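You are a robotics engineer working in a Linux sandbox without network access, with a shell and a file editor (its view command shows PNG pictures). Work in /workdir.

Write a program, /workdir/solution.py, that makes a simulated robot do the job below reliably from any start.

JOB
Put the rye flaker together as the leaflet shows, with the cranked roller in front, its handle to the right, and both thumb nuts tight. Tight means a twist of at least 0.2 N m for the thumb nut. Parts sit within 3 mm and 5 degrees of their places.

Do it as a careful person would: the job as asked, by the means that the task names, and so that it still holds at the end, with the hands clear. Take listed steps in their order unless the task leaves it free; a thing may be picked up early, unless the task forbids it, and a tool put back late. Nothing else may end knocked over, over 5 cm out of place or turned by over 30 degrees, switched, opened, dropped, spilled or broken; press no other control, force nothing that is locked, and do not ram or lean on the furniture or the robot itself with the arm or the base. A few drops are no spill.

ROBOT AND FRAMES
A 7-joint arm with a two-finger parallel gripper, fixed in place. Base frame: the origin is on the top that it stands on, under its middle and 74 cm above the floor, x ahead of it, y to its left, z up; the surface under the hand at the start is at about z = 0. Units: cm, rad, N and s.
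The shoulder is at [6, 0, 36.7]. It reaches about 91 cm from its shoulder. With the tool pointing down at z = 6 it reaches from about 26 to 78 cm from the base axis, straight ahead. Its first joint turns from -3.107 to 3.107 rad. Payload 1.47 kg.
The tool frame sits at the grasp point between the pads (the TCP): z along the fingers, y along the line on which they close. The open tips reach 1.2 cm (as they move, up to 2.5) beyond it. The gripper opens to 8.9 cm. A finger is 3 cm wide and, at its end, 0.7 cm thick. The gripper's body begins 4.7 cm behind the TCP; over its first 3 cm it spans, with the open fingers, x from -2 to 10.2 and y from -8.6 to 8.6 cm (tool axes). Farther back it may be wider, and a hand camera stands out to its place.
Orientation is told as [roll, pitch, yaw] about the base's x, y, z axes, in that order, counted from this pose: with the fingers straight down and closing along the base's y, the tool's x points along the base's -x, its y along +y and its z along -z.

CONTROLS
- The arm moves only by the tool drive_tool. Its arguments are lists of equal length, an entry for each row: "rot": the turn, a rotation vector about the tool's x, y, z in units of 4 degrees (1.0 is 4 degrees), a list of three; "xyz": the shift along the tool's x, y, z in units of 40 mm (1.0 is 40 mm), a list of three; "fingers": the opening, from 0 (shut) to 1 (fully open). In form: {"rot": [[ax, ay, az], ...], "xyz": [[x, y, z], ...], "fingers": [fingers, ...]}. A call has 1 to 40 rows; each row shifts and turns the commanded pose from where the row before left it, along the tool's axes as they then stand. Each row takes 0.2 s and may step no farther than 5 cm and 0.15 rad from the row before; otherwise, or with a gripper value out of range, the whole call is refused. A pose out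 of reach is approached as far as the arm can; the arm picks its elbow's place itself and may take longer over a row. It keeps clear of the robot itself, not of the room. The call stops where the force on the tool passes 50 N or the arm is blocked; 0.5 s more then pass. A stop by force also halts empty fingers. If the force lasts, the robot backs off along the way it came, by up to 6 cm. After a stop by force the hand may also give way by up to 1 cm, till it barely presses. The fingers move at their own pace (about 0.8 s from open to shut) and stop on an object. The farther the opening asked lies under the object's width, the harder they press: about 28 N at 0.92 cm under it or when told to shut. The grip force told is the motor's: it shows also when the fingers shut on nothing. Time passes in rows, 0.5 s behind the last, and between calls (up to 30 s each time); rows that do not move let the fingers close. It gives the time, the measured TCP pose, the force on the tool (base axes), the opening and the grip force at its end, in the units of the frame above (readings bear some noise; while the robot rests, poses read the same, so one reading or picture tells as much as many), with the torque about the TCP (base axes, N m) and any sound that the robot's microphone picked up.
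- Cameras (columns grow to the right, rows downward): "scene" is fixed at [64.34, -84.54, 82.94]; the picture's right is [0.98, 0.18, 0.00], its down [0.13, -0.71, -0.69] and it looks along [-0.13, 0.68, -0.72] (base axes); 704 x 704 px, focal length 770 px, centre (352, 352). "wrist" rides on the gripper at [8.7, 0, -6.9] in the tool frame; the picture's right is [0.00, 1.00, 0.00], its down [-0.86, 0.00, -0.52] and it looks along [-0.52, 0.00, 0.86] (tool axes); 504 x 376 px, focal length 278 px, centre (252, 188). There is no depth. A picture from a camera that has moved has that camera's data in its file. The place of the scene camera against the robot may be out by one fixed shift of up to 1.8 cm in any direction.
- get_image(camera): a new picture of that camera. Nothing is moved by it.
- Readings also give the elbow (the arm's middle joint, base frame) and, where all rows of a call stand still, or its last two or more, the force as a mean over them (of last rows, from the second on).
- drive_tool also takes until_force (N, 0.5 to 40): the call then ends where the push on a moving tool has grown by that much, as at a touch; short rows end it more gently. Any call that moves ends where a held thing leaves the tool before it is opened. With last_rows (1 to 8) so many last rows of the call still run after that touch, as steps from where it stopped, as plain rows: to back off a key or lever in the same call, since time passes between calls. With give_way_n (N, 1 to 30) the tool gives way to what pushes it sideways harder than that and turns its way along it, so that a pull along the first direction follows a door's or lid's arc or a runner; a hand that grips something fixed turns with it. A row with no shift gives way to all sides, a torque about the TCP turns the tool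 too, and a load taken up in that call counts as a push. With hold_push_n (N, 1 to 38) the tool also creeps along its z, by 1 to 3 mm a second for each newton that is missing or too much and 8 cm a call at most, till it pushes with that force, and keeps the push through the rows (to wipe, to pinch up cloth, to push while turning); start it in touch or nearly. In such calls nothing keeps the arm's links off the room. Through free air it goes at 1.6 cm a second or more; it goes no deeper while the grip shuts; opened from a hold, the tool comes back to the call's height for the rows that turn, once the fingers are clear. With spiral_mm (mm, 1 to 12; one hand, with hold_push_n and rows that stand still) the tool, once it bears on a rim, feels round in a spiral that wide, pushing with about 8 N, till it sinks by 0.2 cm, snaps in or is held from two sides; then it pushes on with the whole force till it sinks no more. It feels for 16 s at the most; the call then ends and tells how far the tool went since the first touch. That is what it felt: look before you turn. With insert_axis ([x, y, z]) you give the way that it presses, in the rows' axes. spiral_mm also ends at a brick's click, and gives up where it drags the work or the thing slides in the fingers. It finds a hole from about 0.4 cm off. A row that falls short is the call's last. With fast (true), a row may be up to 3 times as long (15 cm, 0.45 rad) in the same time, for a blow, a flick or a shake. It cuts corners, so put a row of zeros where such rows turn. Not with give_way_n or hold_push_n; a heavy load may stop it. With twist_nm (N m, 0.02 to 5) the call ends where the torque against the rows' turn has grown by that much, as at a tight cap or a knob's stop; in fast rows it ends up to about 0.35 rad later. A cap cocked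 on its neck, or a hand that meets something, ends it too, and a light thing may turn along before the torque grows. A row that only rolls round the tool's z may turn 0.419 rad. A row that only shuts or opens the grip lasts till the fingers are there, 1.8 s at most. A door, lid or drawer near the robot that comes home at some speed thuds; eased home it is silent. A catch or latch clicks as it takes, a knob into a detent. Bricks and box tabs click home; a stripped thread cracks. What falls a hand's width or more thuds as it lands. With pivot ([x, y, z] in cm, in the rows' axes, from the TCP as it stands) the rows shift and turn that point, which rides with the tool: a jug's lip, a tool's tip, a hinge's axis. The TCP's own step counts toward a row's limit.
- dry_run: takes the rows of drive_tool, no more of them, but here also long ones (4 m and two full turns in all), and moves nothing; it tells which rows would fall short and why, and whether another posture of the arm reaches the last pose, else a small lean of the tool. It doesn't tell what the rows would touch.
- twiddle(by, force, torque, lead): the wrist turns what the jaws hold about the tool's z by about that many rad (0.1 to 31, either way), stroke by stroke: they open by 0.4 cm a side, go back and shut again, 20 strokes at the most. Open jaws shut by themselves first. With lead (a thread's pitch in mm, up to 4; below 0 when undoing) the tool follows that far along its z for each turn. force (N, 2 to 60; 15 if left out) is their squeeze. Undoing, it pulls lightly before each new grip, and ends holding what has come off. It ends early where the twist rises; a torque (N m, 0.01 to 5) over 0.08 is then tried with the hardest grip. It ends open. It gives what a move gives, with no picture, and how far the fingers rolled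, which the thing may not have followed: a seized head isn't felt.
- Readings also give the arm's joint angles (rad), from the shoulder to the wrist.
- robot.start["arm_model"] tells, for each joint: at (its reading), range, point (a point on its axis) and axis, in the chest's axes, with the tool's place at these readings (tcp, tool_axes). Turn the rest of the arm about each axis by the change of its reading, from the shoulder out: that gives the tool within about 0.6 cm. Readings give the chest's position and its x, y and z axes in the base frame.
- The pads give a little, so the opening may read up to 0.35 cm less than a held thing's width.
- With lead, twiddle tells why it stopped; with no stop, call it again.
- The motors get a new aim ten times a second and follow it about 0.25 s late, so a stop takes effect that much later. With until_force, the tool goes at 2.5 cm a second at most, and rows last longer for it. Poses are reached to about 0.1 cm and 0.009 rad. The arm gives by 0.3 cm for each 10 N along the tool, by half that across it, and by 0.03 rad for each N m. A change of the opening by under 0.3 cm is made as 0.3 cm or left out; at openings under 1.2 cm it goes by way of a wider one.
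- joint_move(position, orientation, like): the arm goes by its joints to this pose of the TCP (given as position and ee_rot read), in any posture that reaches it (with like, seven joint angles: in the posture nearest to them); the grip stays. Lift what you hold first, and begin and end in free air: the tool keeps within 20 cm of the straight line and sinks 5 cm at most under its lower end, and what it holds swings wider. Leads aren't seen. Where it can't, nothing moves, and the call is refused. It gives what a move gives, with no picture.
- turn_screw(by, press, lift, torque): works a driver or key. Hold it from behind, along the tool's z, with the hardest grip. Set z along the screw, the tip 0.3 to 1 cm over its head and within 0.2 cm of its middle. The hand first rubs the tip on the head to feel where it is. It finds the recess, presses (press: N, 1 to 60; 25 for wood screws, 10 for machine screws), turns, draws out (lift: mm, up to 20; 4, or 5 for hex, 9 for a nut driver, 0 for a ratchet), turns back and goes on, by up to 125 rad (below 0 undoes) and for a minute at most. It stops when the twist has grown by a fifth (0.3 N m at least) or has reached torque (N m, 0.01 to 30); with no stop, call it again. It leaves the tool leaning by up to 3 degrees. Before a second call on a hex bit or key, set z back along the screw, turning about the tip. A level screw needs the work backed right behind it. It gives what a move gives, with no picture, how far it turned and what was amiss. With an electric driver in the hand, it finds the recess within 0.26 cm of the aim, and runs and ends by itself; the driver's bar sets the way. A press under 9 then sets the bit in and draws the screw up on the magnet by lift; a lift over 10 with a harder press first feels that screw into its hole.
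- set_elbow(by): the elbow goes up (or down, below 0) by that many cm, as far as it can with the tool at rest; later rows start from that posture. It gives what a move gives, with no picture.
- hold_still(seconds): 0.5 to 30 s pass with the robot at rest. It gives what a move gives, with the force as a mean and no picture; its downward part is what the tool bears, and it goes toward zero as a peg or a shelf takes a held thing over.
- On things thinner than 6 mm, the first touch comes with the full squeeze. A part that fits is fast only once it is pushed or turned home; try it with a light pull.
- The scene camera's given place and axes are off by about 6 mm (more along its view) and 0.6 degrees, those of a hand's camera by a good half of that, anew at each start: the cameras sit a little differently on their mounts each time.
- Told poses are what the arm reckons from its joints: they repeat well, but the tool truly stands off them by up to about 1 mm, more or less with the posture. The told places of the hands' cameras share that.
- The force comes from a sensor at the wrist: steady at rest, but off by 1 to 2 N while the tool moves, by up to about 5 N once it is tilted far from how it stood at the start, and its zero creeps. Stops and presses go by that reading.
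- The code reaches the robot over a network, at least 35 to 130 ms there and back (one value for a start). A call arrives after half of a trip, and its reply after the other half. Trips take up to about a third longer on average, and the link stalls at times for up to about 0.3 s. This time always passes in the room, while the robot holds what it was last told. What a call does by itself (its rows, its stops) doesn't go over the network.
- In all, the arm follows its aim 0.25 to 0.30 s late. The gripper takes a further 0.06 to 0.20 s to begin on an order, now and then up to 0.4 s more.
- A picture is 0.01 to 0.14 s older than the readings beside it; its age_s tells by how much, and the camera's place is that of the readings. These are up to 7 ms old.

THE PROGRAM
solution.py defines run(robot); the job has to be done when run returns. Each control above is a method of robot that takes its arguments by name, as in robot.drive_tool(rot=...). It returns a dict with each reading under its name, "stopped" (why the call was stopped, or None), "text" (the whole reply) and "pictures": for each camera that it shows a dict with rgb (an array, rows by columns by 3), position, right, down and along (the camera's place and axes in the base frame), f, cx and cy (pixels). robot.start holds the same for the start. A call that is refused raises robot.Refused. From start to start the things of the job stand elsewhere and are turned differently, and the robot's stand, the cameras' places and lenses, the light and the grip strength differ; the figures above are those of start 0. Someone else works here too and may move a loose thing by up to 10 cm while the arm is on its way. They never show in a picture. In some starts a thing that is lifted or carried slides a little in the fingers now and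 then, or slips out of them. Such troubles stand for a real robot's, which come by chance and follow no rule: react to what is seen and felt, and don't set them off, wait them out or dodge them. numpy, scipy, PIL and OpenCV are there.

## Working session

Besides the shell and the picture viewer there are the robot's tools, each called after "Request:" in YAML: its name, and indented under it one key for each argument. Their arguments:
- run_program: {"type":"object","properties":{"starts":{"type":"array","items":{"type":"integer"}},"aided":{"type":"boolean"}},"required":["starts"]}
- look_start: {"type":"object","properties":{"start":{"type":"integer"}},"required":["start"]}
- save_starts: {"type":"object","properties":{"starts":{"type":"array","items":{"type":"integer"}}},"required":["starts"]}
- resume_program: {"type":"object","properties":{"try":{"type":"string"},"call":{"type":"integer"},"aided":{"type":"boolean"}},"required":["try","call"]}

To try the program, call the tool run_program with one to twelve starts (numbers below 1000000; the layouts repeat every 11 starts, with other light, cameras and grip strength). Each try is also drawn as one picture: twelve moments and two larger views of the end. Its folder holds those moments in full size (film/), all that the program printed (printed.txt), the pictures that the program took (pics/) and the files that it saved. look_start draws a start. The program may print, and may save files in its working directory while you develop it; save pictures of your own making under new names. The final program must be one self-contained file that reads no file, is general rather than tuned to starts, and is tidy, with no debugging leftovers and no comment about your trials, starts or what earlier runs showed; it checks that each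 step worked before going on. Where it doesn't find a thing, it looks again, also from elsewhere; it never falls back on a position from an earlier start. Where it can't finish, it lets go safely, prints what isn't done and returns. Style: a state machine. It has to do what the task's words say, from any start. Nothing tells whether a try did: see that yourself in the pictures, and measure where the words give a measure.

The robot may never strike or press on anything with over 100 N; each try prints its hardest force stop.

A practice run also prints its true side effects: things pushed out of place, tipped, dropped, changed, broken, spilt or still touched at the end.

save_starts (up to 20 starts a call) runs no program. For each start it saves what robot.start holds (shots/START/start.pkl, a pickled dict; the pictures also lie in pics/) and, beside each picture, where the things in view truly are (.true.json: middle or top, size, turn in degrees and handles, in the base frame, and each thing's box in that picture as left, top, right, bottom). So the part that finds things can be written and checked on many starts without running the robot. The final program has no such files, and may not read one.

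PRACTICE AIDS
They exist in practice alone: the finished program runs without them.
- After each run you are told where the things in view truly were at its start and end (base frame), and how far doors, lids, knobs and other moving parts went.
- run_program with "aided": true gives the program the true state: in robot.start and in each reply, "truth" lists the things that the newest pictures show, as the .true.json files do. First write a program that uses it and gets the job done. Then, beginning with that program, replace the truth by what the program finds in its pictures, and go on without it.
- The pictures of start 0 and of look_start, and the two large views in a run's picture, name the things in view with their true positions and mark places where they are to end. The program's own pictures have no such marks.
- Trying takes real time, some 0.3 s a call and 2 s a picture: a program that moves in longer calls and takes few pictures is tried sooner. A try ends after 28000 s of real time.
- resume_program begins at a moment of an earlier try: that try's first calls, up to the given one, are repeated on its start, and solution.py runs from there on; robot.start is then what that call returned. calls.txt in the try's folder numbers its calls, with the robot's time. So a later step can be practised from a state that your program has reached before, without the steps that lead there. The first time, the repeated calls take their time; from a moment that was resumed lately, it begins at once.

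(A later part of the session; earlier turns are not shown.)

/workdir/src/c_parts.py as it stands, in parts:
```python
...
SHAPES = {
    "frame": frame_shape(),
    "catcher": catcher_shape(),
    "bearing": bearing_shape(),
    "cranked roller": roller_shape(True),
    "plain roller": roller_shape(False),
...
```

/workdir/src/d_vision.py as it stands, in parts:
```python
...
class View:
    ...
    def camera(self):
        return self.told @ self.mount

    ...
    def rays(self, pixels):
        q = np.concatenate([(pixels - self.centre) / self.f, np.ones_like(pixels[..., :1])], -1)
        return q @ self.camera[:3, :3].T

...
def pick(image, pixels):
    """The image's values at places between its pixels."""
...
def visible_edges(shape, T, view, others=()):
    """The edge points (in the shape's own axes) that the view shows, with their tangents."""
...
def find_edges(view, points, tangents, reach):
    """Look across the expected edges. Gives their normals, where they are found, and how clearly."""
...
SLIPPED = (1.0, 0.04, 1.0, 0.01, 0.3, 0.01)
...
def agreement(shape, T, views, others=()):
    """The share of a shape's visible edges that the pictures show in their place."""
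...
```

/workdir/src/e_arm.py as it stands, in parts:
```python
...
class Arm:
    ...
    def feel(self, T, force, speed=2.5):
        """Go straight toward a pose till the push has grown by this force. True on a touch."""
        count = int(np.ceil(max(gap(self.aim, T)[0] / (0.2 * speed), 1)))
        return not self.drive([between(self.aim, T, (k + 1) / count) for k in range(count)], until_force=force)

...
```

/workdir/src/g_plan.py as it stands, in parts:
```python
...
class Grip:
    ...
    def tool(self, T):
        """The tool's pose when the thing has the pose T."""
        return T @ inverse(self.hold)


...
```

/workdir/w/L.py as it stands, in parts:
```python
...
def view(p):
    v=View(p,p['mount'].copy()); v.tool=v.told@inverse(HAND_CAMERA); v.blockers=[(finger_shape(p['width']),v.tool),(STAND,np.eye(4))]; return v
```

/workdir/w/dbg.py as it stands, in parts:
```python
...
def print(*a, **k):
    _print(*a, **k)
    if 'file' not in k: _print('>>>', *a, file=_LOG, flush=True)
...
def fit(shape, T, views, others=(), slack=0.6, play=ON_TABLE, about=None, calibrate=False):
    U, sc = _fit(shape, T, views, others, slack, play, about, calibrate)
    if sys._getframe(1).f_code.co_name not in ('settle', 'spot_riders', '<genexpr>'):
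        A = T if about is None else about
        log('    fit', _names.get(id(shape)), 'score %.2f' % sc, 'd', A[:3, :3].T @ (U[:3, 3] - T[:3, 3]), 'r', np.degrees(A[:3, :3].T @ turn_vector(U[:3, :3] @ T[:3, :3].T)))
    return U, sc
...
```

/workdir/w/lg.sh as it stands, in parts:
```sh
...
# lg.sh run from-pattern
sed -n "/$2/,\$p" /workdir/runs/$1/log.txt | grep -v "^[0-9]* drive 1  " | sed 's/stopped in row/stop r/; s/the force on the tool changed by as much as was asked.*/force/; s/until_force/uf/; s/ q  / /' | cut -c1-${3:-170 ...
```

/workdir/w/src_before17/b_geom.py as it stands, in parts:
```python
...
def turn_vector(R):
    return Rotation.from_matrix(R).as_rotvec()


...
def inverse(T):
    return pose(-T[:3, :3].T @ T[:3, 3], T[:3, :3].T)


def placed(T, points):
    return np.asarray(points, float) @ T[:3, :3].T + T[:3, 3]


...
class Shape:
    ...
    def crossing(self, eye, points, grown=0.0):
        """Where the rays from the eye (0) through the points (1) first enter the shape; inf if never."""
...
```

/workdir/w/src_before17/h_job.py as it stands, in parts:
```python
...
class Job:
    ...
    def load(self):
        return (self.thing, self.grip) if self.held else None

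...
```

```bash
cd /workdir && sed -n '/== carry catcher/,/== plan bearing/p' runs/017_start6/log.txt | sed 's/stopped in row/stop r/; s/the force on the tool changed by as much as was asked.*/force/; s/until_force/uf/; s/ q  / /' | cut -c1-170
```

```text
== carry catcher catcher
90 drive 4  t 179.4 [ 61.61 -14.93  13.06] F [ 0.2  0.1 -0.9] w 5.62 28.1  
91 joint 0  t 182.8 [ 36.99 -21.82  20.69] F [-0.2 -0.2 -0.7] w 5.62 27.6 q [-0.6 -0.1 -0.   2.5 -0.   0.7 -2.3]  
92 drive 3  t 184.1 [ 36.92 -21.78  17.66] F [ 0.1 -0.2 -0.8] w 5.62 28.3  
== align catcher catcher
93 drive 3  t 185.3 [ 36.93 -21.79  17.69] F [ 0.1 -0.1 -0.6] w 5.62 28.0  
94 picture 24
    fit catcher score 0.60 d [ 0.02  0.02 -0.08] r [-0.05 -0.27 -0.09]
    fit catcher score 0.70 d [ 0.27  0.02 -0.56] r [-0.12 -2.15 -0.07]
    hold SLID ERR [ 0.   -0.15  0.54] 0.2 tilt 2.0/0
    frame True [ 38.2  -35.12   0.02] -174.85 ERR [0.02 0.08 0.02] 0.1 tilt 0.1/0
== back_out catcher catcher
95 drive 1 {'uf': 20.0} t 186.4 [ 36.94 -21.86  18.26] F [ 0.1 -0.3 -0.6] w 5.62 27.6  
== carry catcher catcher
96 joint 0  t 188.3 [ 36.96 -22.24  20.26] F [ 0.1 -0.3 -0.8] w 5.62 28.1 q [-0.6 -0.1 -0.1  2.5  0.   0.7 -2.3]  
97 drive 3  t 189.5 [ 36.97 -22.19  17.26] F [ 0.1  0.2 -0.8] w 5.62 27.7  
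== align catcher catcher
98 drive 3  t 190.8 [ 36.98 -22.2   17.29] F [ 0.1  0.1 -0.7] w 5.62 27.7  
99 picture 25
    fit catcher score 0.72 d [-0.    0.01 -0.02] r [-0.02 -0.11 -0.07]
    fit catcher score 0.71 d [ 0.01  0.02 -0.02] r [-0.11 -0.08 -0.15]
    hold  ERR [-0.05 -0.21  0.58] 0.3 tilt 0.0/2
    frame True [ 38.2  -35.12   0.02] -174.85 ERR [0.02 0.08 0.02] 0.1 tilt 0.1/0
100 drive 14  t 194.4 [ 37.03 -22.19   5.66] F [ 0.1 -0.3 -0.7] w 5.62 27.9  
101 picture 26
    fit catcher score 0.72 d [ 0.04 -0.01 -0.03] r [-0.02  0.04  0.06]
    fit catcher score 0.73 d [ 0.04 -0.01 -0.03] r [-0.07  0.05  0.13]
    hold  ERR [ 0.   -0.12  0.51] 0.3 tilt 0.0/2
    frame True [ 38.2  -35.12   0.02] -174.85 ERR [0.02 0.08 0.02] 0.1 tilt 0.1/0
102 drive 3  t 195.8 [ 37.03 -22.19   5.4 ] F [ 0.2 -0.3 -0.6] w 5.62 28.1  
== slide catcher catcher
103 drive 6 {'uf': 4.0} t 197.3 [ 37.02 -22.17   4.55] F [ 0.1 -0.2 -0.9] w 5.62 27.1 stop r 5: force
104 drive 3  t 198.7 [ 37.04 -22.22   4.5 ] F [ 0.1 -0.9  1. ] w 5.62 28.1  
105 drive 1  t 199.5 [ 36.98 -22.19   4.55] F [ 1.   0.  -0.8] w 5.62 27.7  
106 drive 4 {'uf': 4.0} t 200.7 [ 37.03 -22.34   4.47] F [ 0.5 -0.2 -0.8] w 5.62 27.9 stop r 3: force
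107 drive 3  t 201.9 [ 37.01 -22.23   4.35] F [ 0.4 -0.1 -0.7] w 5.62 27.9  
108 drive 3 {'uf': 4.0} t 203.0 [ 37.05 -22.29   4.25] F [-0.8  0.1  0.8] w 5.62 27.5 stop r 3: force
109 drive 3  t 204.2 [ 37.03 -22.27   4.25] F [0.5 0.3 1.9] w 5.62 28.1  
110 drive 2  t 205.3 [ 36.99 -22.29   4.44] F [ 1.9  0.3 -1. ] w 5.62 27.7  
111 drive 4 {'uf': 4.0} t 206.5 [ 36.99 -22.41   4.27] F [ 1.  -0.4  0.6] w 5.62 27.7 stop r 3: force
112 drive 3  t 207.7 [ 36.96 -22.38   4.27] F [ 2.5 -0.6  2.8] w 5.62 28.0  
113 drive 1  t 208.6 [ 36.96 -22.38   4.27] F [ 1.6 -0.6  1.2] w 5.62 28.0  
114 drive 3 {'uf': 4.0} t 209.6 [ 36.97 -22.37   4.26] F [0.4 0.2 0.9] w 5.62 27.6 stop r 2: force
115 drive 3  t 210.8 [ 37.   -22.4    4.26] F [-0.9  0.3  3.9] w 5.62 28.2  
116 drive 1  t 211.7 [ 36.99 -22.4    4.26] F [-0.2  0.   1.3] w 5.62 27.7  
117 drive 3 {'uf': 4.0} t 212.7 [ 36.99 -22.4    4.26] F [ 0.1 -0.2  0.4] w 5.62 27.6 stop r 2: force
118 drive 3  t 214.0 [ 37.   -22.42   4.26] F [-0.6  0.   3.9] w 5.62 28.0  
119 drive 2  t 215.0 [ 37.04 -21.98   4.41] F [-0.1  0.  -1. ] w 5.62 27.3  
120 drive 4 {'uf': 4.0} t 216.2 [ 37.1  -22.12   4.24] F [-0.2 -0.2  0.2] w 5.62 28.2 stop r 3: force
121 drive 3  t 217.4 [ 37.11 -22.14   4.24] F [-0.1  0.1  3. ] w 5.62 28.2  
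122 drive 2  t 218.5 [ 36.93 -22.15   4.43] F [ 1.7 -0.5 -1. ] w 5.62 28.2  
123 drive 4 {'uf': 4.0} t 219.6 [ 36.9  -22.22   4.24] F [ 0.7 -0.1 -0.2] w 5.62 27.4 stop r 3: force
124 drive 3  t 220.9 [ 36.93 -22.23   4.24] F [2.1 1.4 2.7] w 5.62 27.7  
125 drive 1  t 221.7 [ 36.94 -22.17   4.26] F [ 1.9 -1.   0.4] w 5.62 28.5  
126 drive 3 {'uf': 4.0} t 222.8 [ 36.92 -22.15   4.26] F [0.4 0.1 1.2] w 5.62 28.0 stop r 2: force
127 drive 3  t 224.0 [ 36.94 -22.17   4.26] F [-0.8  0.3  3.4] w 5.62 27.7  
128 drive 1  t 224.8 [ 36.94 -22.12   4.27] F [2.4 0.  0.3] w 5.62 27.9  
129 drive 3 {'uf': 4.0} t 225.9 [ 36.93 -22.14   4.26] F [0.  0.  1.5] w 5.62 27.8 stop r 2: force
130 drive 3  t 227.1 [ 36.92 -22.14   4.26] F [1.8 1.4 3. ] w 5.62 28.1  
131 drive 1  t 228.0 [ 36.95 -22.14   4.27] F [ 1.4 -0.4  0.6] w 5.62 27.8  
132 drive 3 {'uf': 4.0} t 229.0 [ 36.94 -22.13   4.26] F [ 0.3 -0.3  0.9] w 5.62 27.9 stop r 2: force
133 drive 3  t 230.2 [ 36.96 -22.14   4.26] F [-0.4  0.   3.1] w 5.62 28.1  
134 drive 2  t 231.3 [ 37.13 -22.25   4.41] F [-1.7 -0.2 -0.6] w 5.62 27.6  
135 drive 4 {'uf': 4.0} t 232.4 [ 37.13 -22.22   4.22] F [-2.  -0.4  1.3] w 5.62 28.2 stop r 3: force
136 drive 3  t 233.7 [ 37.15 -22.21   4.21] F [-2.4  0.4  2.9] w 5.62 27.9  
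137 drive 1  t 234.5 [ 37.14 -22.21   4.22] F [-1.2 -0.5  0.7] w 5.62 28.1  
138 drive 3 {'uf': 4.0} t 235.5 [ 37.12 -22.19   4.22] F [-1.   0.4  0.7] w 5.62 28.3 stop r 2: force
139 drive 3  t 236.8 [ 37.13 -22.2    4.21] F [-1.7  0.9  3.3] w 5.62 27.8  
140 drive 1  t 237.6 [ 37.02 -22.17   4.22] F [ 0.1 -0.8  0.4] w 5.62 28.0  
141 drive 3 {'uf': 4.0} t 238.7 [ 37.02 -22.16   4.23] F [-0.1 -0.1  1. ] w 5.62 28.1 stop r 2: force
142 drive 3  t 239.9 [ 37.05 -22.19   4.22] F [-0.9  0.2  3.4] w 5.62 27.5  
143 drive 1  t 240.8 [ 36.99 -22.2    4.22] F [1.  0.2 0.6] w 5.62 28.0  
144 drive 3 {'uf': 4.0} t 241.8 [ 37.   -22.22   4.22] F [ 0.7 -0.1  0.7] w 5.62 27.7 stop r 2: force
145 drive 3  t 243.0 [ 37.   -22.18   4.21] F [ 1.1 -1.7  3.1] w 5.62 27.9  
146 drive 1  t 243.9 [ 36.98 -22.22   4.22] F [0.7 0.9 1.8] w 5.62 27.7  
147 drive 3 {'uf': 4.0} t 244.9 [ 37.02 -22.33   4.19] F [-0.1  0.   0.7] w 5.62 27.9 stop r 2: force
148 drive 3  t 246.2 [ 37.04 -22.35   4.19] F [ 0.  -0.1  3. ] w 5.62 28.0  
149 drive 2  t 247.2 [ 36.97 -22.11   4.43] F [ 0.9 -0.4 -1.2] w 5.62 27.6  
150 drive 4 {'uf': 4.0} t 248.4 [ 36.98 -22.13   4.2 ] F [ 0.6 -0.2  0.6] w 5.62 27.8 stop r 3: force
151 drive 3  t 249.7 [ 36.98 -22.09   4.2 ] F [ 1.  -1.6  2.1] w 5.62 27.7  
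152 drive 1  t 250.5 [ 36.95 -22.11   4.2 ] F [0.8 0.9 1.5] w 5.62 27.8  
153 drive 3 {'uf': 4.0} t 251.7 [ 37.01 -22.21   4.18] F [ 0.4 -0.4  0.8] w 5.62 28.6 stop r 2: force
154 drive 3  t 252.9 [ 37.01 -22.16   4.17] F [ 0.1 -1.2  2.8] w 5.62 27.6  
155 drive 1  t 253.7 [ 36.97 -22.2    4.18] F [1.4 0.9 1. ] w 5.62 27.5  
>>> trouble: the catcher stops 0.4 cm short of its place
== recover catcher catcher
== back_out catcher catcher
156 drive 28 {'uf': 20.0} t 260.0 [ 37.03 -22.17  17.71] F [ 0.  -0.4 -1. ] w 5.62 27.5  
== park catcher catcher
157 drive 1  t 265.0 [ 36.99 -22.22  19.68] F [ 0.  -0.4 -1. ] w 5.62 28.6  
158 joint 0  t 267.2 [48.11 -5.21 13.5 ] F [-0.1 -0.5 -0.9] w 5.62 27.9 q [-0.2  0.2  0.   2.4  0.   0.6 -2.3]  
159 drive 4  t 269.6 [48.06 -5.22  7.49] F [ 0.  -0.1 -1. ] w 5.62 27.6  
160 drive 3  t 270.9 [48.06 -5.22  7.49] F [ 0.1 -0.2 -1. ] w 5.62 27.7  
161 picture 27
    fit catcher score 0.59 d [-0.12 -0.    0.04] r [-0.03 -1.04  0.02]
    fit catcher score 0.59 d [-0.41 -0.04  0.17] r [-0.05 -1.87  0.28]
    hold  ERR [-0.03 -0.1   0.36] 0.2 tilt 0.0/0
162 drive 4  t 272.5 [48.   -5.05  4.6 ] F [ 0.2 -0.4 -0.7] w 5.62 28.3  
163 drive 7 {'uf': 4.0} t 274.4 [48.06 -5.07  2.8 ] F [ 0.2 -0.5  0.1] w 5.62 27.7 stop r 7: force
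164 drive 3  t 275.8 [48.09 -5.08  2.8 ] F [ 0.5 -1.1  1.8] w 5.62 27.8  
165 drive 1  t 276.6 [48.06 -5.07  2.79] F [-0.9 -0.2  1.3] w 5.62 27.8  
166 drive 3 {'uf': 4.0} t 277.7 [48.09 -5.08  2.79] F [ 0.3 -0.3  0.4] w 5.62 27.5 stop r 3: force
167 drive 1  t 278.8 [48.09 -5.08  2.78] F [-0.1 -0.2  0.3] w 6.51 0.1  
168 drive 1  t 279.6 [48.1  -5.08  2.79] F [ 0.  -0.1  0.3] w 6.51 0.0  
169 drive 7  t 281.7 [48.04 -5.09  9.81] F [-0.3 -0.1  0.2] w 6.51 0.0  
   cpu 4.3
== plan catcher catcher
   cpu 4.2
    grip tilt 0 w 5.6 cost 0.18 park False at [50. -8.  0.]
== reach catcher catcher
170 drive 1  t 287.2 [48.04 -5.09  9.8 ] F [-0.1 -0.3  0.3] w 7.64 0.0  
171 drive 1  t 288.1 [48.09 -5.13 11.82] F [ 0.2 -0.6  0.3] w 7.64 0.0  
172 joint 0  t 292.5 [47.91 -4.83 11.84] F [-0.2 -0.1  0.3] w 7.64 0.1 q [-0.1  0.3 -0.   2.4  0.   0.5  0.9]  
173 drive 2  t 293.6 [47.86 -4.86  9.89] F [ 0.1 -0.5  0.2] w 7.64 0.0  
174 picture 28
    measure catcher True [ 0.11 -0.13  0.01] 0.2 ERR [0.04 0.   0.01] 0.1 tilt 0.0/0
== take catcher catcher
175 drive 1  t 294.9 [48.04 -4.86  8.35] F [-0.2 -0.1  0.3] w 7.64 0.1  
176 drive 3 {'uf': 5.0} t 296.1 [48.   -4.85  6.82] F [-0.1 -0.4  0.2] w 7.64 0.0  
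177 picture 29
    fit catcher score 0.73 d [ 0.01 -0.03  0.08] r [ 1.32 -0.29 -0.14]
178 drive 9 {'uf': 5.0} t 298.7 [47.98 -5.09  2.85] F [ 0.  -0.4  0. ] w 7.64 0.0  
179 drive 1  t 299.9 [47.98 -5.08  2.88] F [-0.4 -0.4  0.8] w 5.62 27.7  
180 drive 2  t 301.0 [47.98 -5.07  2.88] F [ 0.5 -0.7  0.4] w 5.62 27.8  
181 picture 30
    fit catcher score 0.59 d [-0.05 -0.   -0.06] r [-0.01  1.13 -0.09]
    fit catcher score 0.53 d [ 0.26  0.01 -0.25] r [ 0.    1.29 -0.13]
182 drive 3  t 302.4 [47.99 -4.88  5.13] F [-0.1 -0.3 -0.9] w 5.62 27.8  
== carry catcher catcher
183 drive 4  t 305.1 [47.98 -4.85 13.09] F [ 0.  -0.3 -1.2] w 5.62 27.3  
184 joint 0  t 307.3 [ 37.02 -21.88  20.66] F [ 0.  -0.3 -0.9] w 5.62 27.7 q [-0.6 -0.1 -0.   2.5  0.   0.7  0.9]  
185 drive 3  t 309.3 [ 36.98 -21.93  17.7 ] F [-0.1 -0.3 -0.9] w 5.62 28.2  
== align catcher catcher
186 drive 3  t 310.6 [ 36.98 -21.93  17.7 ] F [ 0.  -0.3 -0.9] w 5.62 27.5  
187 picture 31
    fit catcher score 0.60 d [0.04 0.02 0.03] r [-0.   -0.89  0.12]
    fit catcher score 0.43 d [ 0.19 -0.02 -0.25] r [0.05 2.05 0.07]
    hold SLID ERR [-0.03  0.21 -0.05] 0.4 tilt 0.0/0
    frame True [ 38.2  -35.12   0.02] -174.85 ERR [0.02 0.08 0.02] 0.1 tilt 0.1/0
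188 drive 14  t 314.3 [ 37.02 -21.85   6.07] F [-0.1 -0.5 -0.8] w 5.62 27.5  
189 picture 32
    fit catcher score 0.61 d [ 0.    0.   -0.01] r [-0.02 -0.01  0.06]
    fit catcher score 0.50 d [ 0.37  0.01 -0.39] r [-0.06  2.7   0.05]
    hold  ERR [-0.05  0.12 -0.04] -0.2 tilt 0.0/1
    frame True [ 38.2  -35.12   0.02] -174.85 ERR [0.02 0.08 0.02] 0.1 tilt 0.1/0
190 drive 3  t 315.7 [ 37.03 -21.83   5.75] F [ 0.  -0.5 -0.7] w 5.62 27.9  
== slide catcher catcher
191 drive 6 {'uf': 4.0} t 317.1 [ 37.07 -21.79   5.13] F [-0.1 -0.5 -0.9] w 5.62 27.8 stop r 4: force
192 drive 3  t 318.4 [ 36.98 -21.85   4.97] F [-0.1 -0.4 -0.8] w 5.62 28.2  
193 drive 4 {'uf': 4.0} t 319.4 [ 37.07 -21.81   4.98] F [ 0.  -0.3 -0.9] w 5.62 27.4 stop r 2: force
194 drive 3  t 320.7 [ 36.99 -21.8    4.77] F [-0.4 -0.5 -0.9] w 5.62 28.5  
195 drive 4 {'uf': 4.0} t 322.1 [ 37.01 -21.84   4.11] F [-0.9 -0.4  0.5] w 5.62 27.9 stop r 4: force
196 drive 1  t 323.0 [ 37.   -21.83   4.29] F [ 0.  -0.7 -0.9] w 5.62 27.5  
197 drive 9 {'uf': 4.0} t 325.2 [ 37.22 -24.19   4.27] F [ 0.1 -0.6  0.2] w 5.62 27.9 stop r 8: force
198 drive 3  t 326.4 [ 37.24 -24.3    4.26] F [-0.3 -0.1  0.2] w 5.62 27.6  
199 drive 1  t 327.3 [ 37.21 -24.2    4.32] F [ 0.1 -0.5 -0.9] w 5.62 28.4  
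200 drive 3 {'uf': 4.0} t 328.5 [ 37.28 -25.43   4.32] F [-0.3 -0.4  0.3] w 5.62 28.0  
201 drive 1  t 329.6 [ 37.28 -25.43   4.32] F [-0.1 -0.3  0.4] w 6.51 0.1  
202 drive 1  t 330.4 [ 37.28 -25.43   4.32] F [-0.1 -0.3  0.1] w 6.51 0.1  
203 drive 7  t 332.5 [ 37.23 -25.41  11.32] F [ 0.  -0.5  0. ] w 6.51 0.1  
== push catcher catcher
204 drive 1  t 334.1 [ 37.24 -25.42  11.3 ] F [ 0.2 -0.6  0.2] w 2.85 0.0  
205 drive 1  t 335.1 [ 37.21 -25.35  13.29] F [ 0.  -0.4  0.3] w 2.85 0.1  
206 joint 0  t 337.2 [ 36.92 -20.79  11.46] F [ 0.3 -0.8 -0.2] w 2.85 0.1 q [-0.4  0.1 -0.2  2.7 -1.   0.3  1.9]  
207 drive 13 {'uf': 5.0} t 340.4 [ 36.98 -20.83   5.43] F [ 0.3 -0.8 -0.2] w 2.85 0.1  
208 drive 17 {'uf': 11.0} t 344.5 [ 37.47 -27.18   5.46] F [-1.2  4.7  1.8] w 2.85 0.4  
209 drive 9  t 346.9 [ 37.18 -23.62  13.59] F [ 0.1 -0.8 -0.3] w 2.85 0.0  
== check catcher catcher
210 picture 33
    fit frame score 0.83 d [ 0.02 -0.03  0.  ] r [0.   0.01 0.07]
    frame True [ 38.18 -35.09   0.02] -174.78 ERR [0.04 0.04 0.02] 0.2 tilt 0.1/0
    fit catcher score 0.62 d [-0.    0.04  0.07] r [ 0.07  0.31 -0.26]
    fit catcher score 0.57 d [0.01 0.21 0.06] r [-0.59  0.01 -0.06]
    fit catcher score 0.53 d [0.01 0.09 0.08] r [-0.47  0.01 -0.05]
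    fit catcher score 0.46 d [ 0.01 -0.03  0.06] r [ 0.09 -0.01  0.04]
    fit catcher score 0.40 d [-0.01  0.15  0.06] r [-0.44  0.09 -0.18]
    in_seat catcher True ERR [-0.07  0.12 -0.08] 0.2 tilt 0.1/0
== plan bearing catcher
```

```bash
cd /workdir && grep -n -B3 -A4 "picture 23$" runs/017_start6/log.txt | cut -c1-150; python3 w/show.py 017_start6 23,24,25,30 1.6
```

```text
130-85 drive 9 {'until_force': 5.0} t 173.0 [ 61.66 -14.95   2.9 ] F [ 0.1 -0.1  0.1] w 7.64 0.0 q   
131-86 drive 1  t 174.3 [ 61.67 -14.95   2.91] F [0.6 0.  0.4] w 5.62 28.4 q   
132-87 drive 2  t 175.4 [ 61.67 -14.96   2.91] F [-0.4  0.1  1.3] w 5.62 27.9 q   
133:88 picture 23
134-    fit catcher score 0.67 d [ 0.08  0.01 -0.02] r [-0.    0.21  0.04]
135-    fit catcher score 0.57 d [ 0.24  0.06 -0.43] r [-0.09 -1.55 -0.28]
136-89 drive 3  t 176.8 [ 61.64 -14.96   5.07] F [ 0.2 -0.3 -0.5] w 5.62 28.0 q   
137-== carry catcher catcher
```

View /workdir/w/a.png

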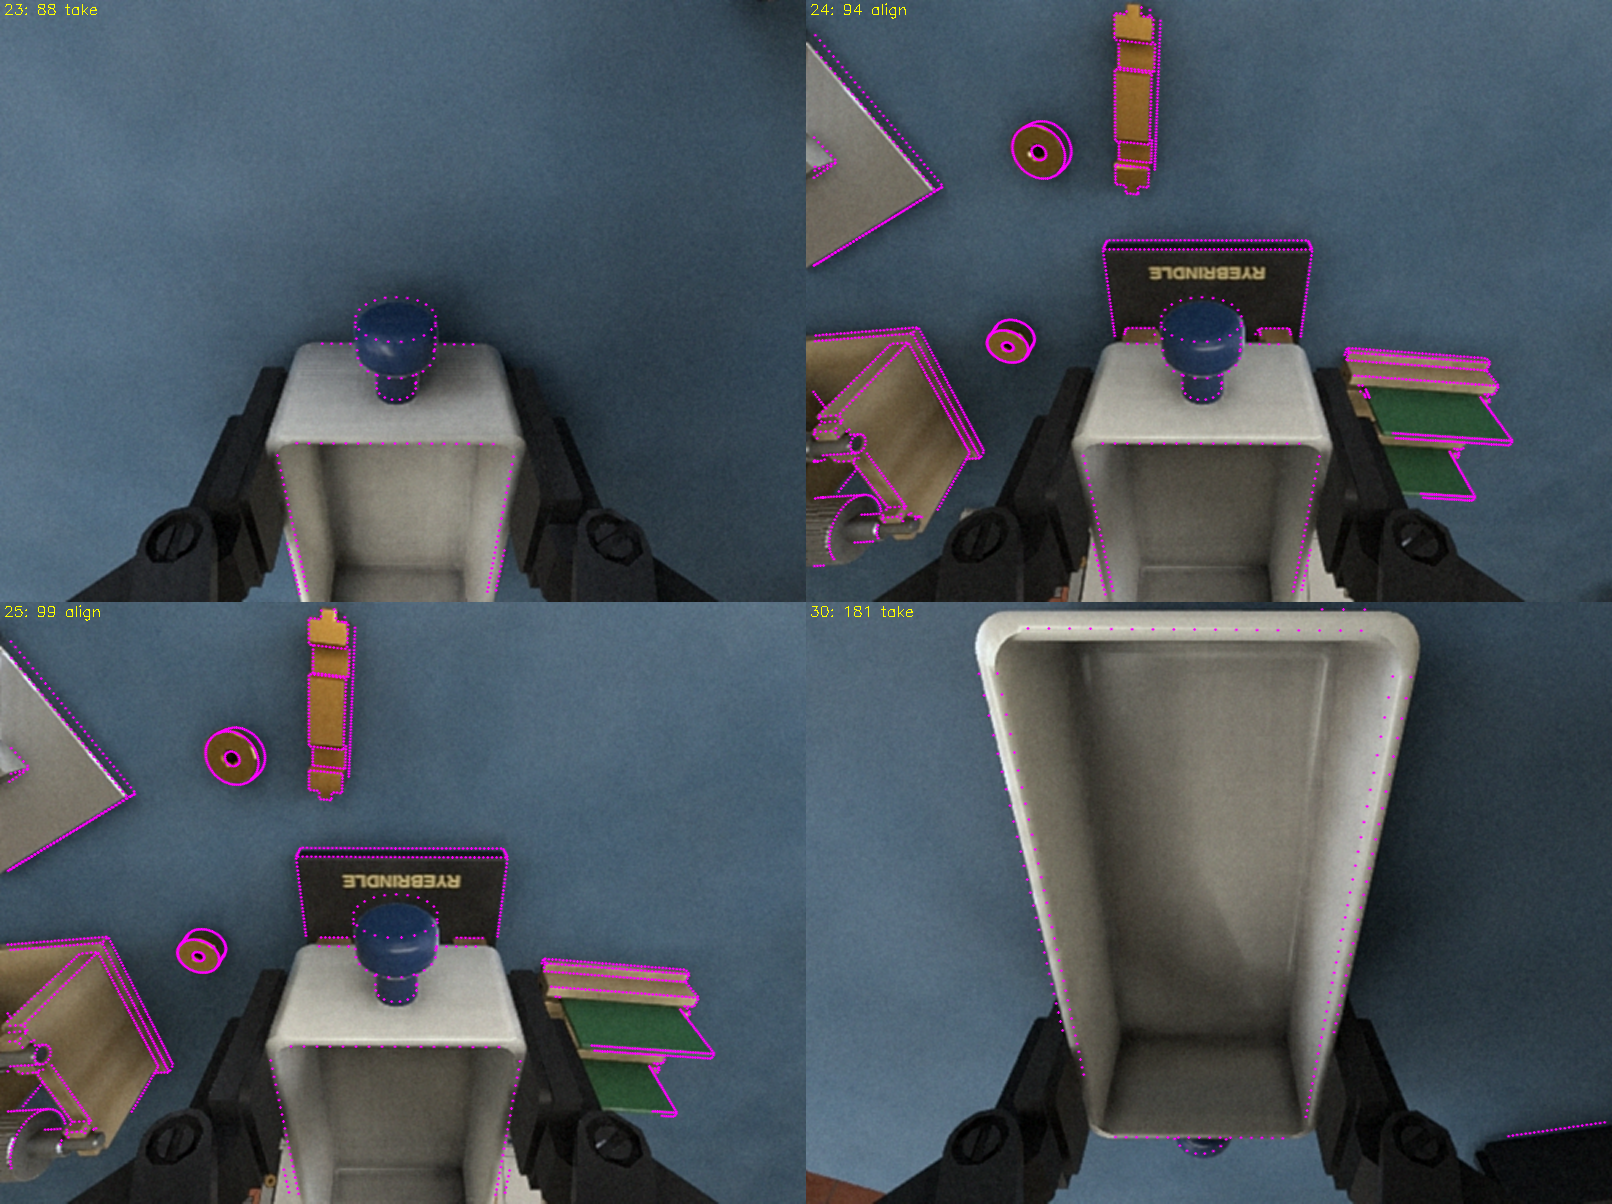

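```bash
cd /workdir && cat > w/t25.py <<'E'
exec(open('/workdir/w/L.py').read())
import copy
def traced(shape, T, view):
    """A copy of a placed shape whose edges are the ones that the picture shows on it."""
    dx, dy = (cv2.Sobel(view.tones, -1, *order) for order in ((1, 0), (0, 1)))
    pixels = np.argwhere(cv2.Canny(np.int16(1000 * dx), np.int16(1000 * dy), 120, 200))[:, ::-1].astype(float)
    dx, dy = pick(dx, pixels), pick(dy, pixels)
    heading = np.arctan2(2 * np.sum(dx * dy, 1), np.sum(dx * dx - dy * dy, 1)) / 2
    tangents = np.c_[-np.sin(heading), np.cos(heading)] @ view.camera[:3, :2].T
    _, pixels, clear = find_edges(view, view.eye + view.rays(pixels), tangents, 1.0)
    eye, ahead = placed(inverse(T), view.eye), placed(inverse(T), view.eye + view.rays(pixels))
    far = shape.crossing(eye, ahead, 0.1)
    keep = np.isfinite(far) & (clear > 0.5)
    found = copy.copy(shape)
    found.solids, found.tangents = [], tangents[keep] @ T[:3, :3]
    found.points = eye + (ahead[keep] - eye) * far[keep, None]
    return found
if sys.argv[0].endswith('t25.py'):
  for run in sys.argv[1:]:
    sh=load(run+'/'); ref=None
    for i,p in enumerate(sh):
        if p['state']=='take': ref=i
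        if p['held'] and ref is not None:
            kind,hold=p['held']
            if i==ref+1:
                v0=view(sh[ref]); H=hold; tr=traced(SHAPES[kind],v0.tool@H,v0); print('\n',run,ref,kind[:7],len(visible_edges(tr,v0.tool@H,v0)[0]),end=': ')
            v=view(p); T=v.tool@H
            stay=agreement(tr,T,[v]); U,mv=fit(tr,T,[v],(),0.9,SLIPPED,v.tool); U2,mv2=fit(tr,T,[v],(),0.3,SLIPPED,v.tool)
            if mv2>mv: U,mv=U2,mv2
            d=inverse(v.tool)@U@inverse(H)
            print('%.2f %.2f (%.2f %.2f %.1f)%s |'%(stay,mv,d[0,3],d[2,3],np.degrees(turn_vector(d[:3,:3])[1]),' ***' if mv>stay+0.08 else ''),end=' ')
E
python3 w/t25.py 017_start6 017_start8 017_start10
```

```text
 017_start6 19 catcher 2579: 0.81 0.81 (0.00 0.00 -0.1) | 
 017_start6 23 catcher 1541: 0.58 0.59 (0.04 -0.05 -0.1) | 0.57 0.59 (0.06 -0.07 -0.1) | 0.60 0.61 (0.02 -0.03 -0.1) | 0.43 0.61 (0.11 -0.13 -2.9) *** | 
 017_start6 30 catcher 3118: 0.74 0.74 (-0.00 -0.00 -0.0) | 0.73 0.73 (0.01 -0.01 -0.1) | 
 017_start6 36 bearing 907: 0.71 0.71 (-0.02 0.02 0.0) | 0.73 0.72 (-0.01 0.01 -0.1) | 
 017_start6 42 bearing 1123: 0.58 0.58 (-0.01 0.02 -0.2) | 0.59 0.59 (0.00 -0.00 -0.0) | 
 017_start6 48 cranked 3632: 0.78 0.78 (0.00 0.00 0.1) | 0.79 0.78 (0.00 -0.00 -0.0) | 
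 017_start6 54 plain r 2198: 0.76 0.76 (0.00 0.01 -0.1) | 0.79 0.79 (0.01 0.01 -0.3) | 
 017_start6 60 keeper 787: 0.58 0.58 (-0.05 0.05 -0.1) | 0.62 0.62 (-0.01 0.01 0.1) | 
 017_start6 66 keeper 1017: 0.46 0.46 (-0.02 0.01 -0.0) | 0.49 0.50 (0.00 -0.01 0.1) | 
 017_start6 72 panel 322: 0.74 0.83 (-0.59 0.78 2.4) *** | 0.74 0.81 (-0.50 0.69 3.0) | 
 017_start6 78 panel 350: 0.74 0.77 (-0.23 0.31 1.8) | 0.75 0.79 (-0.23 0.24 -0.4) | 0.69 0.67 (0.25 -0.05 5.4) | 0.73 0.81 (-0.48 0.58 0.6) *** | 
 017_start6 86 plate 2224: 0.79 0.80 (-0.01 0.00 0.1) | 0.80 0.81 (-0.01 0.00 0.2) | 
 017_start6 92 nut 571: 0.33 0.64 (-0.07 0.30 -0.9) *** | 0.35 0.65 (-0.07 0.30 -0.8) *** | 
 017_start6 99 nut 446: 0.82 0.82 (-0.09 0.09 -0.1) | 0.84 0.85 (-0.08 0.07 0.3) | 
 017_start6 105 hopper 4553: 0.51 0.51 (0.00 -0.01 -0.1) | 0.55 0.55 (0.00 -0.01 -0.1) | 
 017_start8 19 catcher 1117: 0.69 0.75 (0.00 -0.01 -0.1) | 
 017_start8 23 catcher 1192: 0.65 0.66 (0.03 -0.04 0.2) | 0.66 0.66 (0.03 -0.03 0.2) | 0.69 0.70 (0.02 -0.03 0.1) | 
 017_start8 30 bearing 652: 0.78 0.79 (-0.04 0.05 -0.5) | 0.80 0.81 (-0.03 0.03 -0.4) | 
 017_start8 36 bearing 716: 0.31 0.77 (-0.01 0.43 -0.2) *** | 0.34 0.82 (-0.01 0.44 -0.2) *** | 
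 017_start8 42 cranked 3405: 0.87 0.87 (0.01 -0.00 0.1) | 0.88 0.88 (0.00 -0.00 -0.0) | 
 017_start8 48 plain r 2283: 0.70 0.69 (-0.36 0.26 1.8) | 0.70 0.74 (-0.20 0.05 3.4) | 
 017_start8 54 keeper 499: 0.88 0.89 (-0.03 0.04 -0.1) | 0.87 0.87 (0.02 -0.01 0.1) | 
 017_start8 60 keeper 548: 0.69 0.69 (-0.03 0.03 -0.1) | 0.74 0.74 (-0.01 0.02 -0.0) | 
 017_start8 66 panel 273: 0.75 0.71 (0.31 -0.09 7.7) | 0.79 0.77 (-0.35 0.45 1.1) | 
 017_start8 72 panel 284: 0.81 0.85 (-0.11 0.44 1.6) | 0.81 0.89 (-0.28 0.46 3.6) *** | 
 017_start8 78 plate 1873: 0.19 0.85 (0.12 0.53 -0.6) *** | 0.18 0.85 (0.12 0.53 -0.6) *** | 
 017_start8 89 nut 273: 0.55 0.54 (0.60 -0.42 -1.4) | 0.55 0.55 (0.13 -0.07 -1.2) | 
 017_start8 95 nut 426: 0.82 0.83 (-0.12 0.09 0.9) | 0.83 0.85 (-0.12 0.09 1.1) | 
 017_start8 101 hopper 2050: 0.77 0.78 (0.00 -0.01 -0.0) | 0.79 0.79 (-0.00 -0.01 0.0) | 
 017_start10 17 catcher 3544: 0.63 0.64 (-0.00 -0.01 -0.1) | 
 017_start10 21 catcher 1982: 0.66 0.64 (-0.11 0.01 0.2) | 0.65 0.66 (-0.05 0.02 0.2) | 
 017_start10 27 bearing 953: 0.78 0.78 (-0.01 0.01 -0.0) | 0.77 0.78 (-0.01 0.01 -0.0) | 
 017_start10 33 bearing 970: 0.75 0.76 (-0.01 0.01 -0.1) | 0.75 0.75 (0.00 -0.00 0.0) | 
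 017_start10 39 cranked 3299: 0.72 0.72 (-0.00 -0.00 0.1) | 0.71 0.71 (-0.01 0.01 0.2) | 
 017_start10 45 plain r 2517: 0.69 0.69 (-0.01 0.01 0.3) | 0.70 0.71 (0.03 -0.03 -0.3) | 
 017_start10 51 keeper 596: 0.89 0.89 (-0.00 0.01 -0.0) | 0.89 0.89 (-0.00 0.01 0.0) | 
 017_start10 57 keeper 611: 0.80 0.80 (-0.00 0.01 0.1) | 0.81 0.81 (-0.01 0.01 -0.0) | 
 017_start10 63 panel 374: 0.69 0.73 (-0.02 0.02 0.1) | 0.69 0.73 (0.19 -0.17 3.1) | 
 017_start10 69 panel 377: 0.70 0.76 (0.30 -0.25 5.3) | 0.75 0.75 (-0.13 0.22 0.1) | 
 017_start10 75 plate 2483: 0.82 0.82 (-0.00 -0.00 0.0) | 0.83 0.84 (-0.00 -0.00 0.0) | 
 017_start10 81 nut 471: 0.77 0.78 (0.01 -0.01 -0.6) | 0.78 0.78 (0.00 -0.00 -0.5) | 
 017_start10 87 nut 494: 0.80 0.80 (0.00 -0.02 0.1) | 0.80 0.82 (-0.01 -0.01 0.5) | 
 017_start10 93 hopper 3764: 0.56 0.56 (0.00 0.00 0.0) | 0.57 0.56 (-0.00 0.00 0.1) | 
```

```bash
cd /workdir && F='s/stopped in row/stop r/; s/the force on the tool changed by as much as was asked.*/force/; s/until_force/uf/; s/ q  / /'; sed -n '/== plan nut/,/== carry nut/p' runs/017_start8/log.txt | sed "$F" | cut -c1-170 | head -75; echo; sed -n '/picture 78$/,/== check panel/p' runs/017_start6/log.txt | sed "$F" | cut -c1-150 | awk 'NR<40 || NR>72'
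```

```text
== plan nut plate
    grip tilt 0 w 2.6 cost 0.00 park False at [ 29.92 -37.87  -0.  ]
== reach nut nut
376 drive 1  t 553.8 [ 42.87 -35.32  22.71] F [0.2 0.5 0. ] w 4.51 0.2  
377 joint 0  t 559.4 [ 29.97 -37.87  17.85] F [0.3 0.4 0.1] w 4.51 0.0 q [-1.   0.2 -0.   2.3  0.   0.7  1.7]  
378 drive 5  t 561.0 [ 29.9  -37.86   9.85] F [0.2 0.4 0.3] w 4.51 0.1  
379 picture 82
    measure nut True [ 0.05 -0.06 -0.  ] 12.0 ERR [-0.02 -0.03 -0.  ] -9.9 tilt 0.0/0
== plan nut nut
    grip tilt 0 w 2.6 cost 0.00 park False at [ 29.97 -37.92  -0.  ]
== reach nut nut
380 drive 1  t 562.5 [ 29.91 -37.86   9.88] F [0.2 0.4 0.3] w 4.51 0.0  
381 drive 1  t 563.5 [ 29.82 -37.81  11.84] F [0.1 0.6 0.1] w 4.51 0.0  
382 joint 0  t 564.6 [ 30.01 -37.91  11.81] F [0.  0.4 0.3] w 4.51 0.1 q [-1.   0.3 -0.   2.3 -0.   0.5  1.4]  
383 drive 2  t 565.6 [ 29.95 -37.9    9.79] F [0.1 0.4 0.3] w 4.51 0.1  
384 picture 83
    measure nut True [-0.01  0.01 -0.  ] 3.9 ERR [-0.04 -0.03 -0.  ] -6.1 tilt 0.0/0
== take nut nut
385 drive 1  t 566.8 [ 30.02 -38.03   8.38] F [0.3 0.4 0.2] w 4.51 0.2  
386 drive 3 {'uf': 5.0} t 568.0 [ 30.08 -37.97   6.89] F [ 0.4  0.8 -0.2] w 4.51 0.1  
387 picture 84
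    fit nut score 0.84 d [ 0.06  0.11 -0.13] r [ 0.08  0.16 -0.  ]
388 drive 9 {'uf': 5.0} t 570.5 [ 29.92 -37.97   2.85] F [0.2 0.4 0.2] w 4.51 0.0  
389 drive 1  t 571.8 [ 29.91 -37.96   2.85] F [0.  0.5 0.5] w 2.56 27.8  
390 drive 2  t 572.8 [ 29.91 -37.96   2.85] F [-0.1  0.5  0.3] w 2.56 28.5  
391 picture 85
    fit nut score 0.00 d [0. 0. 0.] r [ 0.  0. -0.]
    fit nut score 0.00 d [0. 0. 0.] r [ 0.  0. -0.]
>>> trouble: the nut is not in the fingers as it should be
== recover nut nut
392 drive 1  t 573.9 [ 29.92 -37.97   2.85] F [0.1 0.3 0.2] w 3.49 0.1  
393 drive 15 {'uf': 10.0} t 577.5 [ 29.92 -37.97   9.94] F [0.1 0.5 0.1] w 3.49 0.1  
== plan nut nut
    grip tilt 0 w 2.6 cost 0.00 park False at [ 29.96 -37.92  -0.  ]
== reach nut nut
394 drive 1  t 579.4 [ 29.93 -37.97   9.91] F [0.1 0.4 0.1] w 4.61 0.0  
395 drive 1  t 580.4 [ 29.92 -37.94  11.92] F [0.2 0.4 0.2] w 4.61 0.1  
396 joint 0  t 581.3 [ 29.93 -37.94  11.9 ] F [0.1 0.4 0.1] w 4.61 0.0 q [-1.   0.3 -0.   2.3  0.   0.5  1.3]  
397 drive 2  t 582.3 [ 29.93 -37.88   9.87] F [0.1 0.3 0.2] w 4.61 0.2  
398 picture 86
    among nut 0.67 [ 29.9  -37.86  -0.  ] up 1.00
    measure nut True [-0.06  0.06  0.  ] 14.0 ERR [ 0.    0.04 -0.  ] 7.9 tilt 0.0/0
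== plan nut nut
    grip tilt 0 w 2.6 cost 0.00 park False at [ 29.9  -37.86  -0.  ]
== reach nut nut
399 drive 1  t 584.3 [ 29.93 -37.88   9.88] F [0.1 0.4 0.2] w 4.61 0.1  
400 drive 1  t 585.3 [ 29.9  -37.95  11.87] F [0.2 0.3 0.2] w 4.61 0.0  
401 joint 0  t 586.4 [ 29.93 -37.9   11.85] F [0.1 0.3 0.2] w 4.61 0.0 q [-1.   0.3 -0.   2.3  0.   0.5  1.6]  
402 drive 2  t 587.4 [ 29.88 -37.86   9.85] F [0.1 0.5 0.2] w 4.61 0.1  
403 picture 87
    measure nut True [ 0.03 -0.02 -0.  ] 7.3 ERR [ 0.03  0.02 -0.  ] -14.8 tilt 0.0/0
== take nut nut
404 drive 2  t 588.7 [ 30.03 -37.9    8.33] F [0.2 0.4 0.2] w 4.61 0.1  
405 drive 4 {'uf': 5.0} t 590.1 [ 29.94 -37.93   6.82] F [0.1 0.3 0.2] w 4.61 0.1  
406 picture 88
    fit nut score 0.84 d [ 0.08  0.05 -0.13] r [-0.07  0.1  -0.  ]
407 drive 8 {'uf': 5.0} t 592.4 [ 30.09 -37.94   2.84] F [0.  0.3 0.3] w 4.61 0.0  
408 drive 1  t 593.6 [ 30.08 -37.89   2.82] F [0.3 0.6 0.3] w 2.59 27.8  
409 drive 2  t 594.7 [ 30.08 -37.89   2.82] F [0.3 0.5 0.4] w 2.59 27.9  
410 picture 89
    fit nut score 0.50 d [ 0.08 -0.    0.01] r [ 0.01  0.27 -0.  ]
    fit nut score 0.50 d [ 0.13 -0.   -0.03] r [ 0.02  2.55 -0.  ]
411 drive 3  t 596.0 [ 29.99 -37.83   5.03] F [ 0.2  0.3 -0.4] w 2.59 27.9  
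== carry nut nut
== plan nut nut
    grip tilt 0 w 2.6 cost 0.00 park False at [ 24.45 -28.43   0.  ]
== reach nut nut
428 drive 1  t 763.7 [ 45.89 -29.47  22.15] F [0.4 0.2 0.4] w 4.54 0.1  
429 joint 0  t 765.8 [ 24.4  -28.46  15.87] F [0.4 0.5 0.3] w 4.54 0.0 q [-0.9 -0.1 -0.1  2.7 -0.   0.5  1.3]  
430 drive 4  t 767.2 [ 24.42 -28.41   9.8 ] F [0.4 0.3 0.4] w 4.54 0.0  
431 picture 93
    among nut 0.68 [ 24.45 -28.49  -0.  ] up 1.00
    measure nut True [-0.   -0.06 -0.  ] 3.1 ERR [-0.05  0.02 -0.  ] -10.2 tilt 0.0/0
== take nut nut
432 drive 1  t 768.4 [ 24.6  -28.57   8.37] F [0.6 0.4 0.5] w 4.54 0.0  

410 picture 78
    fit panel score 0.92 d [ 0.19  0.03 -0.  ] r [-0.11  0.37  0.1 ]
411 drive 3  t 615.4 [ 52.39 -38.     9.13] F [-0.3 -0.5 -0.1] w 0.39 25.1  
== carry panel panel
412 drive 6  t 617.6 [ 52.35 -37.95  20.2 ] F [-0.3 -0.2  0.1] w 0.39 25.4  
413 joint 0  t 621.6 [ 38.67 -40.05  22.9 ] F [-0.1 -0.6  0.2] w 0.39 25.6 q [-0.8  0.3 -0.1  2.   0.   0.9  2.2]  
414 drive 2  t 622.7 [ 38.67 -40.13  21.96] F [-0.1 -0.3  0.2] w 0.39 25.7  
== align panel panel
415 drive 3  t 623.9 [ 38.67 -40.13  21.97] F [-0.1 -0.2  0. ] w 0.39 25.8  
416 picture 79
    fit panel score 0.84 d [-0.06 -0.    0.03] r [ 0.02 -1.53 -0.  ]
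    hold  ERR [-0.16  0.01  0.29] 0.2 tilt 0.0/0
    fit frame score 0.85 d [-0.02 -0.   -0.  ] r [-0.    0.   -0.14]
    frame True [ 38.21 -35.11   0.03] -174.89 ERR [0.   0.07 0.03] 0.1 tilt 0.1/0
417 drive 6  t 626.0 [ 38.61 -39.97  18.83] F [-0.1 -0.4  0. ] w 0.39 25.5  
418 picture 80
    fit panel score 0.89 d [ 0.01 -0.    0.03] r [ 0.03 -1.09 -0.  ]
    hold  ERR [-0.11  0.07  0.28] 0.2 tilt 0.1/1
    fit frame score 0.82 d [ 0.01 -0.02 -0.01] r [-0.    0.   -0.13]
    frame True [ 38.2  -35.1    0.02] -175.02 ERR [0.01 0.05 0.02] -0.0 tilt 0.1/0
419 drive 3  t 627.6 [ 38.64 -40.03  18.53] F [ 0.  -0.2  0.3] w 0.39 25.6  
== insert panel panel
420 drive 17 {'uf': 4.0} t 630.5 [ 38.67 -40.01  14.93] F [ 0.2 -0.6 -0.3] w 0.39 26.1 stop r 11: force
421 drive 3  t 631.7 [ 38.68 -40.03  14.92] F [-0.8 -0.8  1.3] w 0.39 26.3  
422 drive 1  t 632.7 [ 38.67 -40.01  14.99] F [ 1.3 -0.3 -0.4] w 0.39 25.7  
423 drive 8 {'uf': 4.0} t 633.9 [ 38.68 -40.03  14.72] F [ 0.8 -0.3 -0.3] w 0.39 25.9 stop r 3: force
424 drive 3  t 635.1 [ 38.66 -40.05  14.63] F [-0.2 -0.4 -0.1] w 0.39 25.9  
425 drive 7 {'uf': 4.0} t 636.2 [ 38.64 -39.99  14.5 ] F [ 0.3 -0.9 -0.2] w 0.39 25.6 stop r 2: force
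426 drive 3  t 637.4 [ 38.65 -40.02  14.4 ] F [ 0.3 -1.  -0.3] w 0.39 25.7  
427 drive 1  t 638.3 [ 38.64 -40.    14.55] F [-0.2 -0.4 -0.1] w 0.39 26.0  
428 drive 7 {'uf': 4.0} t 639.4 [ 38.67 -40.05  14.45] F [-0.2 -0.6 -1. ] w 0.39 25.3 stop r 2: force
429 drive 3  t 640.6 [ 38.66 -40.03  14.35] F [-0.8 -0.9 -0.1] w 0.39 25.7  
430 drive 1  t 641.5 [ 38.65 -40.04  14.49] F [ 1.8 -0.3 -0.4] w 0.39 26.3  
431 drive 7 {'uf': 4.0} t 643.3 [ 38.62 -40.07  13.27] F [1.  0.4 1.4] w 0.39 25.6 stop r 6: force
432 drive 3  t 644.6 [ 38.61 -40.07  13.26] F [2.  1.3 2.9] w 0.39 26.0  
433 drive 1  t 645.4 [ 38.63 -40.06  13.27] F [-0.7 -0.2  1.5] w 0.39 25.7  
434 drive 4 {'uf': 4.0} t 646.5 [ 38.63 -40.05  13.27] F [-0.1 -0.3  0.7] w 0.39 25.6 stop r 2: force
435 drive 3  t 647.7 [ 38.63 -40.06  13.27] F [-2.5  0.2  3.2] w 0.39 26.0  
436 drive 1  t 648.5 [ 38.62 -40.    13.27] F [ 0.7 -1.6  0.2] w 0.39 25.6  
470 drive 3 {'uf': 4.0} t 685.4 [ 38.57 -40.06  13.18] F [0.5 0.  1. ] w 0.39 25.3 stop r 2: force
471 drive 3  t 686.6 [ 38.57 -40.06  13.18] F [-0.6  0.4  2.8] w 0.39 25.7  
472 drive 1  t 687.5 [ 38.56 -40.03  13.18] F [ 1.5 -2.2  0.1] w 0.39 25.7  
>>> trouble: the panel stops 0.6 cm short of its place
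== recover panel panel
== back_out panel panel
473 drive 18 {'uf': 20.0} t 691.7 [ 38.56 -40.03  21.85] F [-0.1 -0.3  0.2] w 0.39 25.7  
== carry panel panel
474 drive 1  t 692.7 [ 38.55 -40.03  22.88] F [0.2 0.  0.3] w 0.39 25.1  
475 joint 0  t 693.6 [ 38.7  -40.02  22.95] F [ 0.2 -0.4  0.3] w 0.39 25.5 q [-0.8  0.3 -0.   2.   0.   0.9  2.2]  
476 drive 2  t 694.6 [ 38.64 -40.06  21.92] F [ 0.  -0.2  0.3] w 0.39 26.0  
== align panel panel
477 drive 3  t 695.9 [ 38.65 -40.06  21.94] F [ 0.2 -0.2  0.4] w 0.39 26.0  
478 picture 81
    fit panel score 0.89 d [-0.09 -0.01  0.03] r [ 0.12 -1.36  0.  ]
    hold  ERR [0.05 0.02 0.55] -0.1 tilt 0.0/1
    fit frame score 0.79 d [-0.02 -0.01 -0.01] r [-0.    0.01  0.01]
    frame True [ 38.22 -35.08   0.02] -175.01 ERR [-0.01  0.04  0.02] -0.0 tilt 0.1/0
479 drive 5  t 697.9 [ 38.61 -39.98  18.92] F [ 0.2 -0.1  0.3] w 0.39 25.5  
480 picture 82
    fit panel score 0.86 d [-0.04 -0.    0.03] r [ 0.07 -0.91  0.01]
    hold  ERR [0.   0.   0.67] -0.1 tilt 0.0/1
    fit frame score 0.79 d [-0.01 -0.02  0.01] r [ 0.   -0.01  0.06]
    frame True [ 38.23 -35.07   0.02] -174.95 ERR [-0.02  0.02  0.02] 0.0 tilt 0.1/0
481 drive 3  t 699.3 [ 38.68 -40.03  18.45] F [ 0.  -0.1  0.1] w 0.39 25.9  
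== insert panel panel
482 drive 17 {'uf': 4.0} t 703.1 [ 38.63 -40.05  13.2 ] F [-0.2  0.   1.2] w 0.39 25.8 stop r 16: force
483 drive 3  t 704.4 [ 38.63 -40.06  13.2 ] F [-0.8  0.2  3.1] w 0.39 25.8  
484 drive 1  t 705.2 [ 38.63 -40.05  13.2 ] F [ 0.1 -0.2  1.3] w 0.39 25.5  
485 drive 3 {'uf': 4.0} t 706.3 [ 38.63 -40.05  13.2 ] F [-0.1 -0.2  1.1] w 0.39 25.9 stop r 2: force
486 drive 1  t 707.5 [ 38.63 -40.05  13.2 ] F [ 0.1 -0.4  0.5] w 1.29 0.1  
487 drive 1  t 708.4 [ 38.63 -40.06  13.2 ] F [ 0.2 -0.3  0.6] w 1.29 0.0  
488 drive 7  t 710.4 [ 38.64 -40.08  20.26] F [-0.1 -0.4  0.4] w 1.29 0.2  
== check panel panel
```

```bash
cd /workdir && python3 w/show.py 017_start8 82,83,84,85,86,87,88,89,90 1.1
```

```text
(no output)
```

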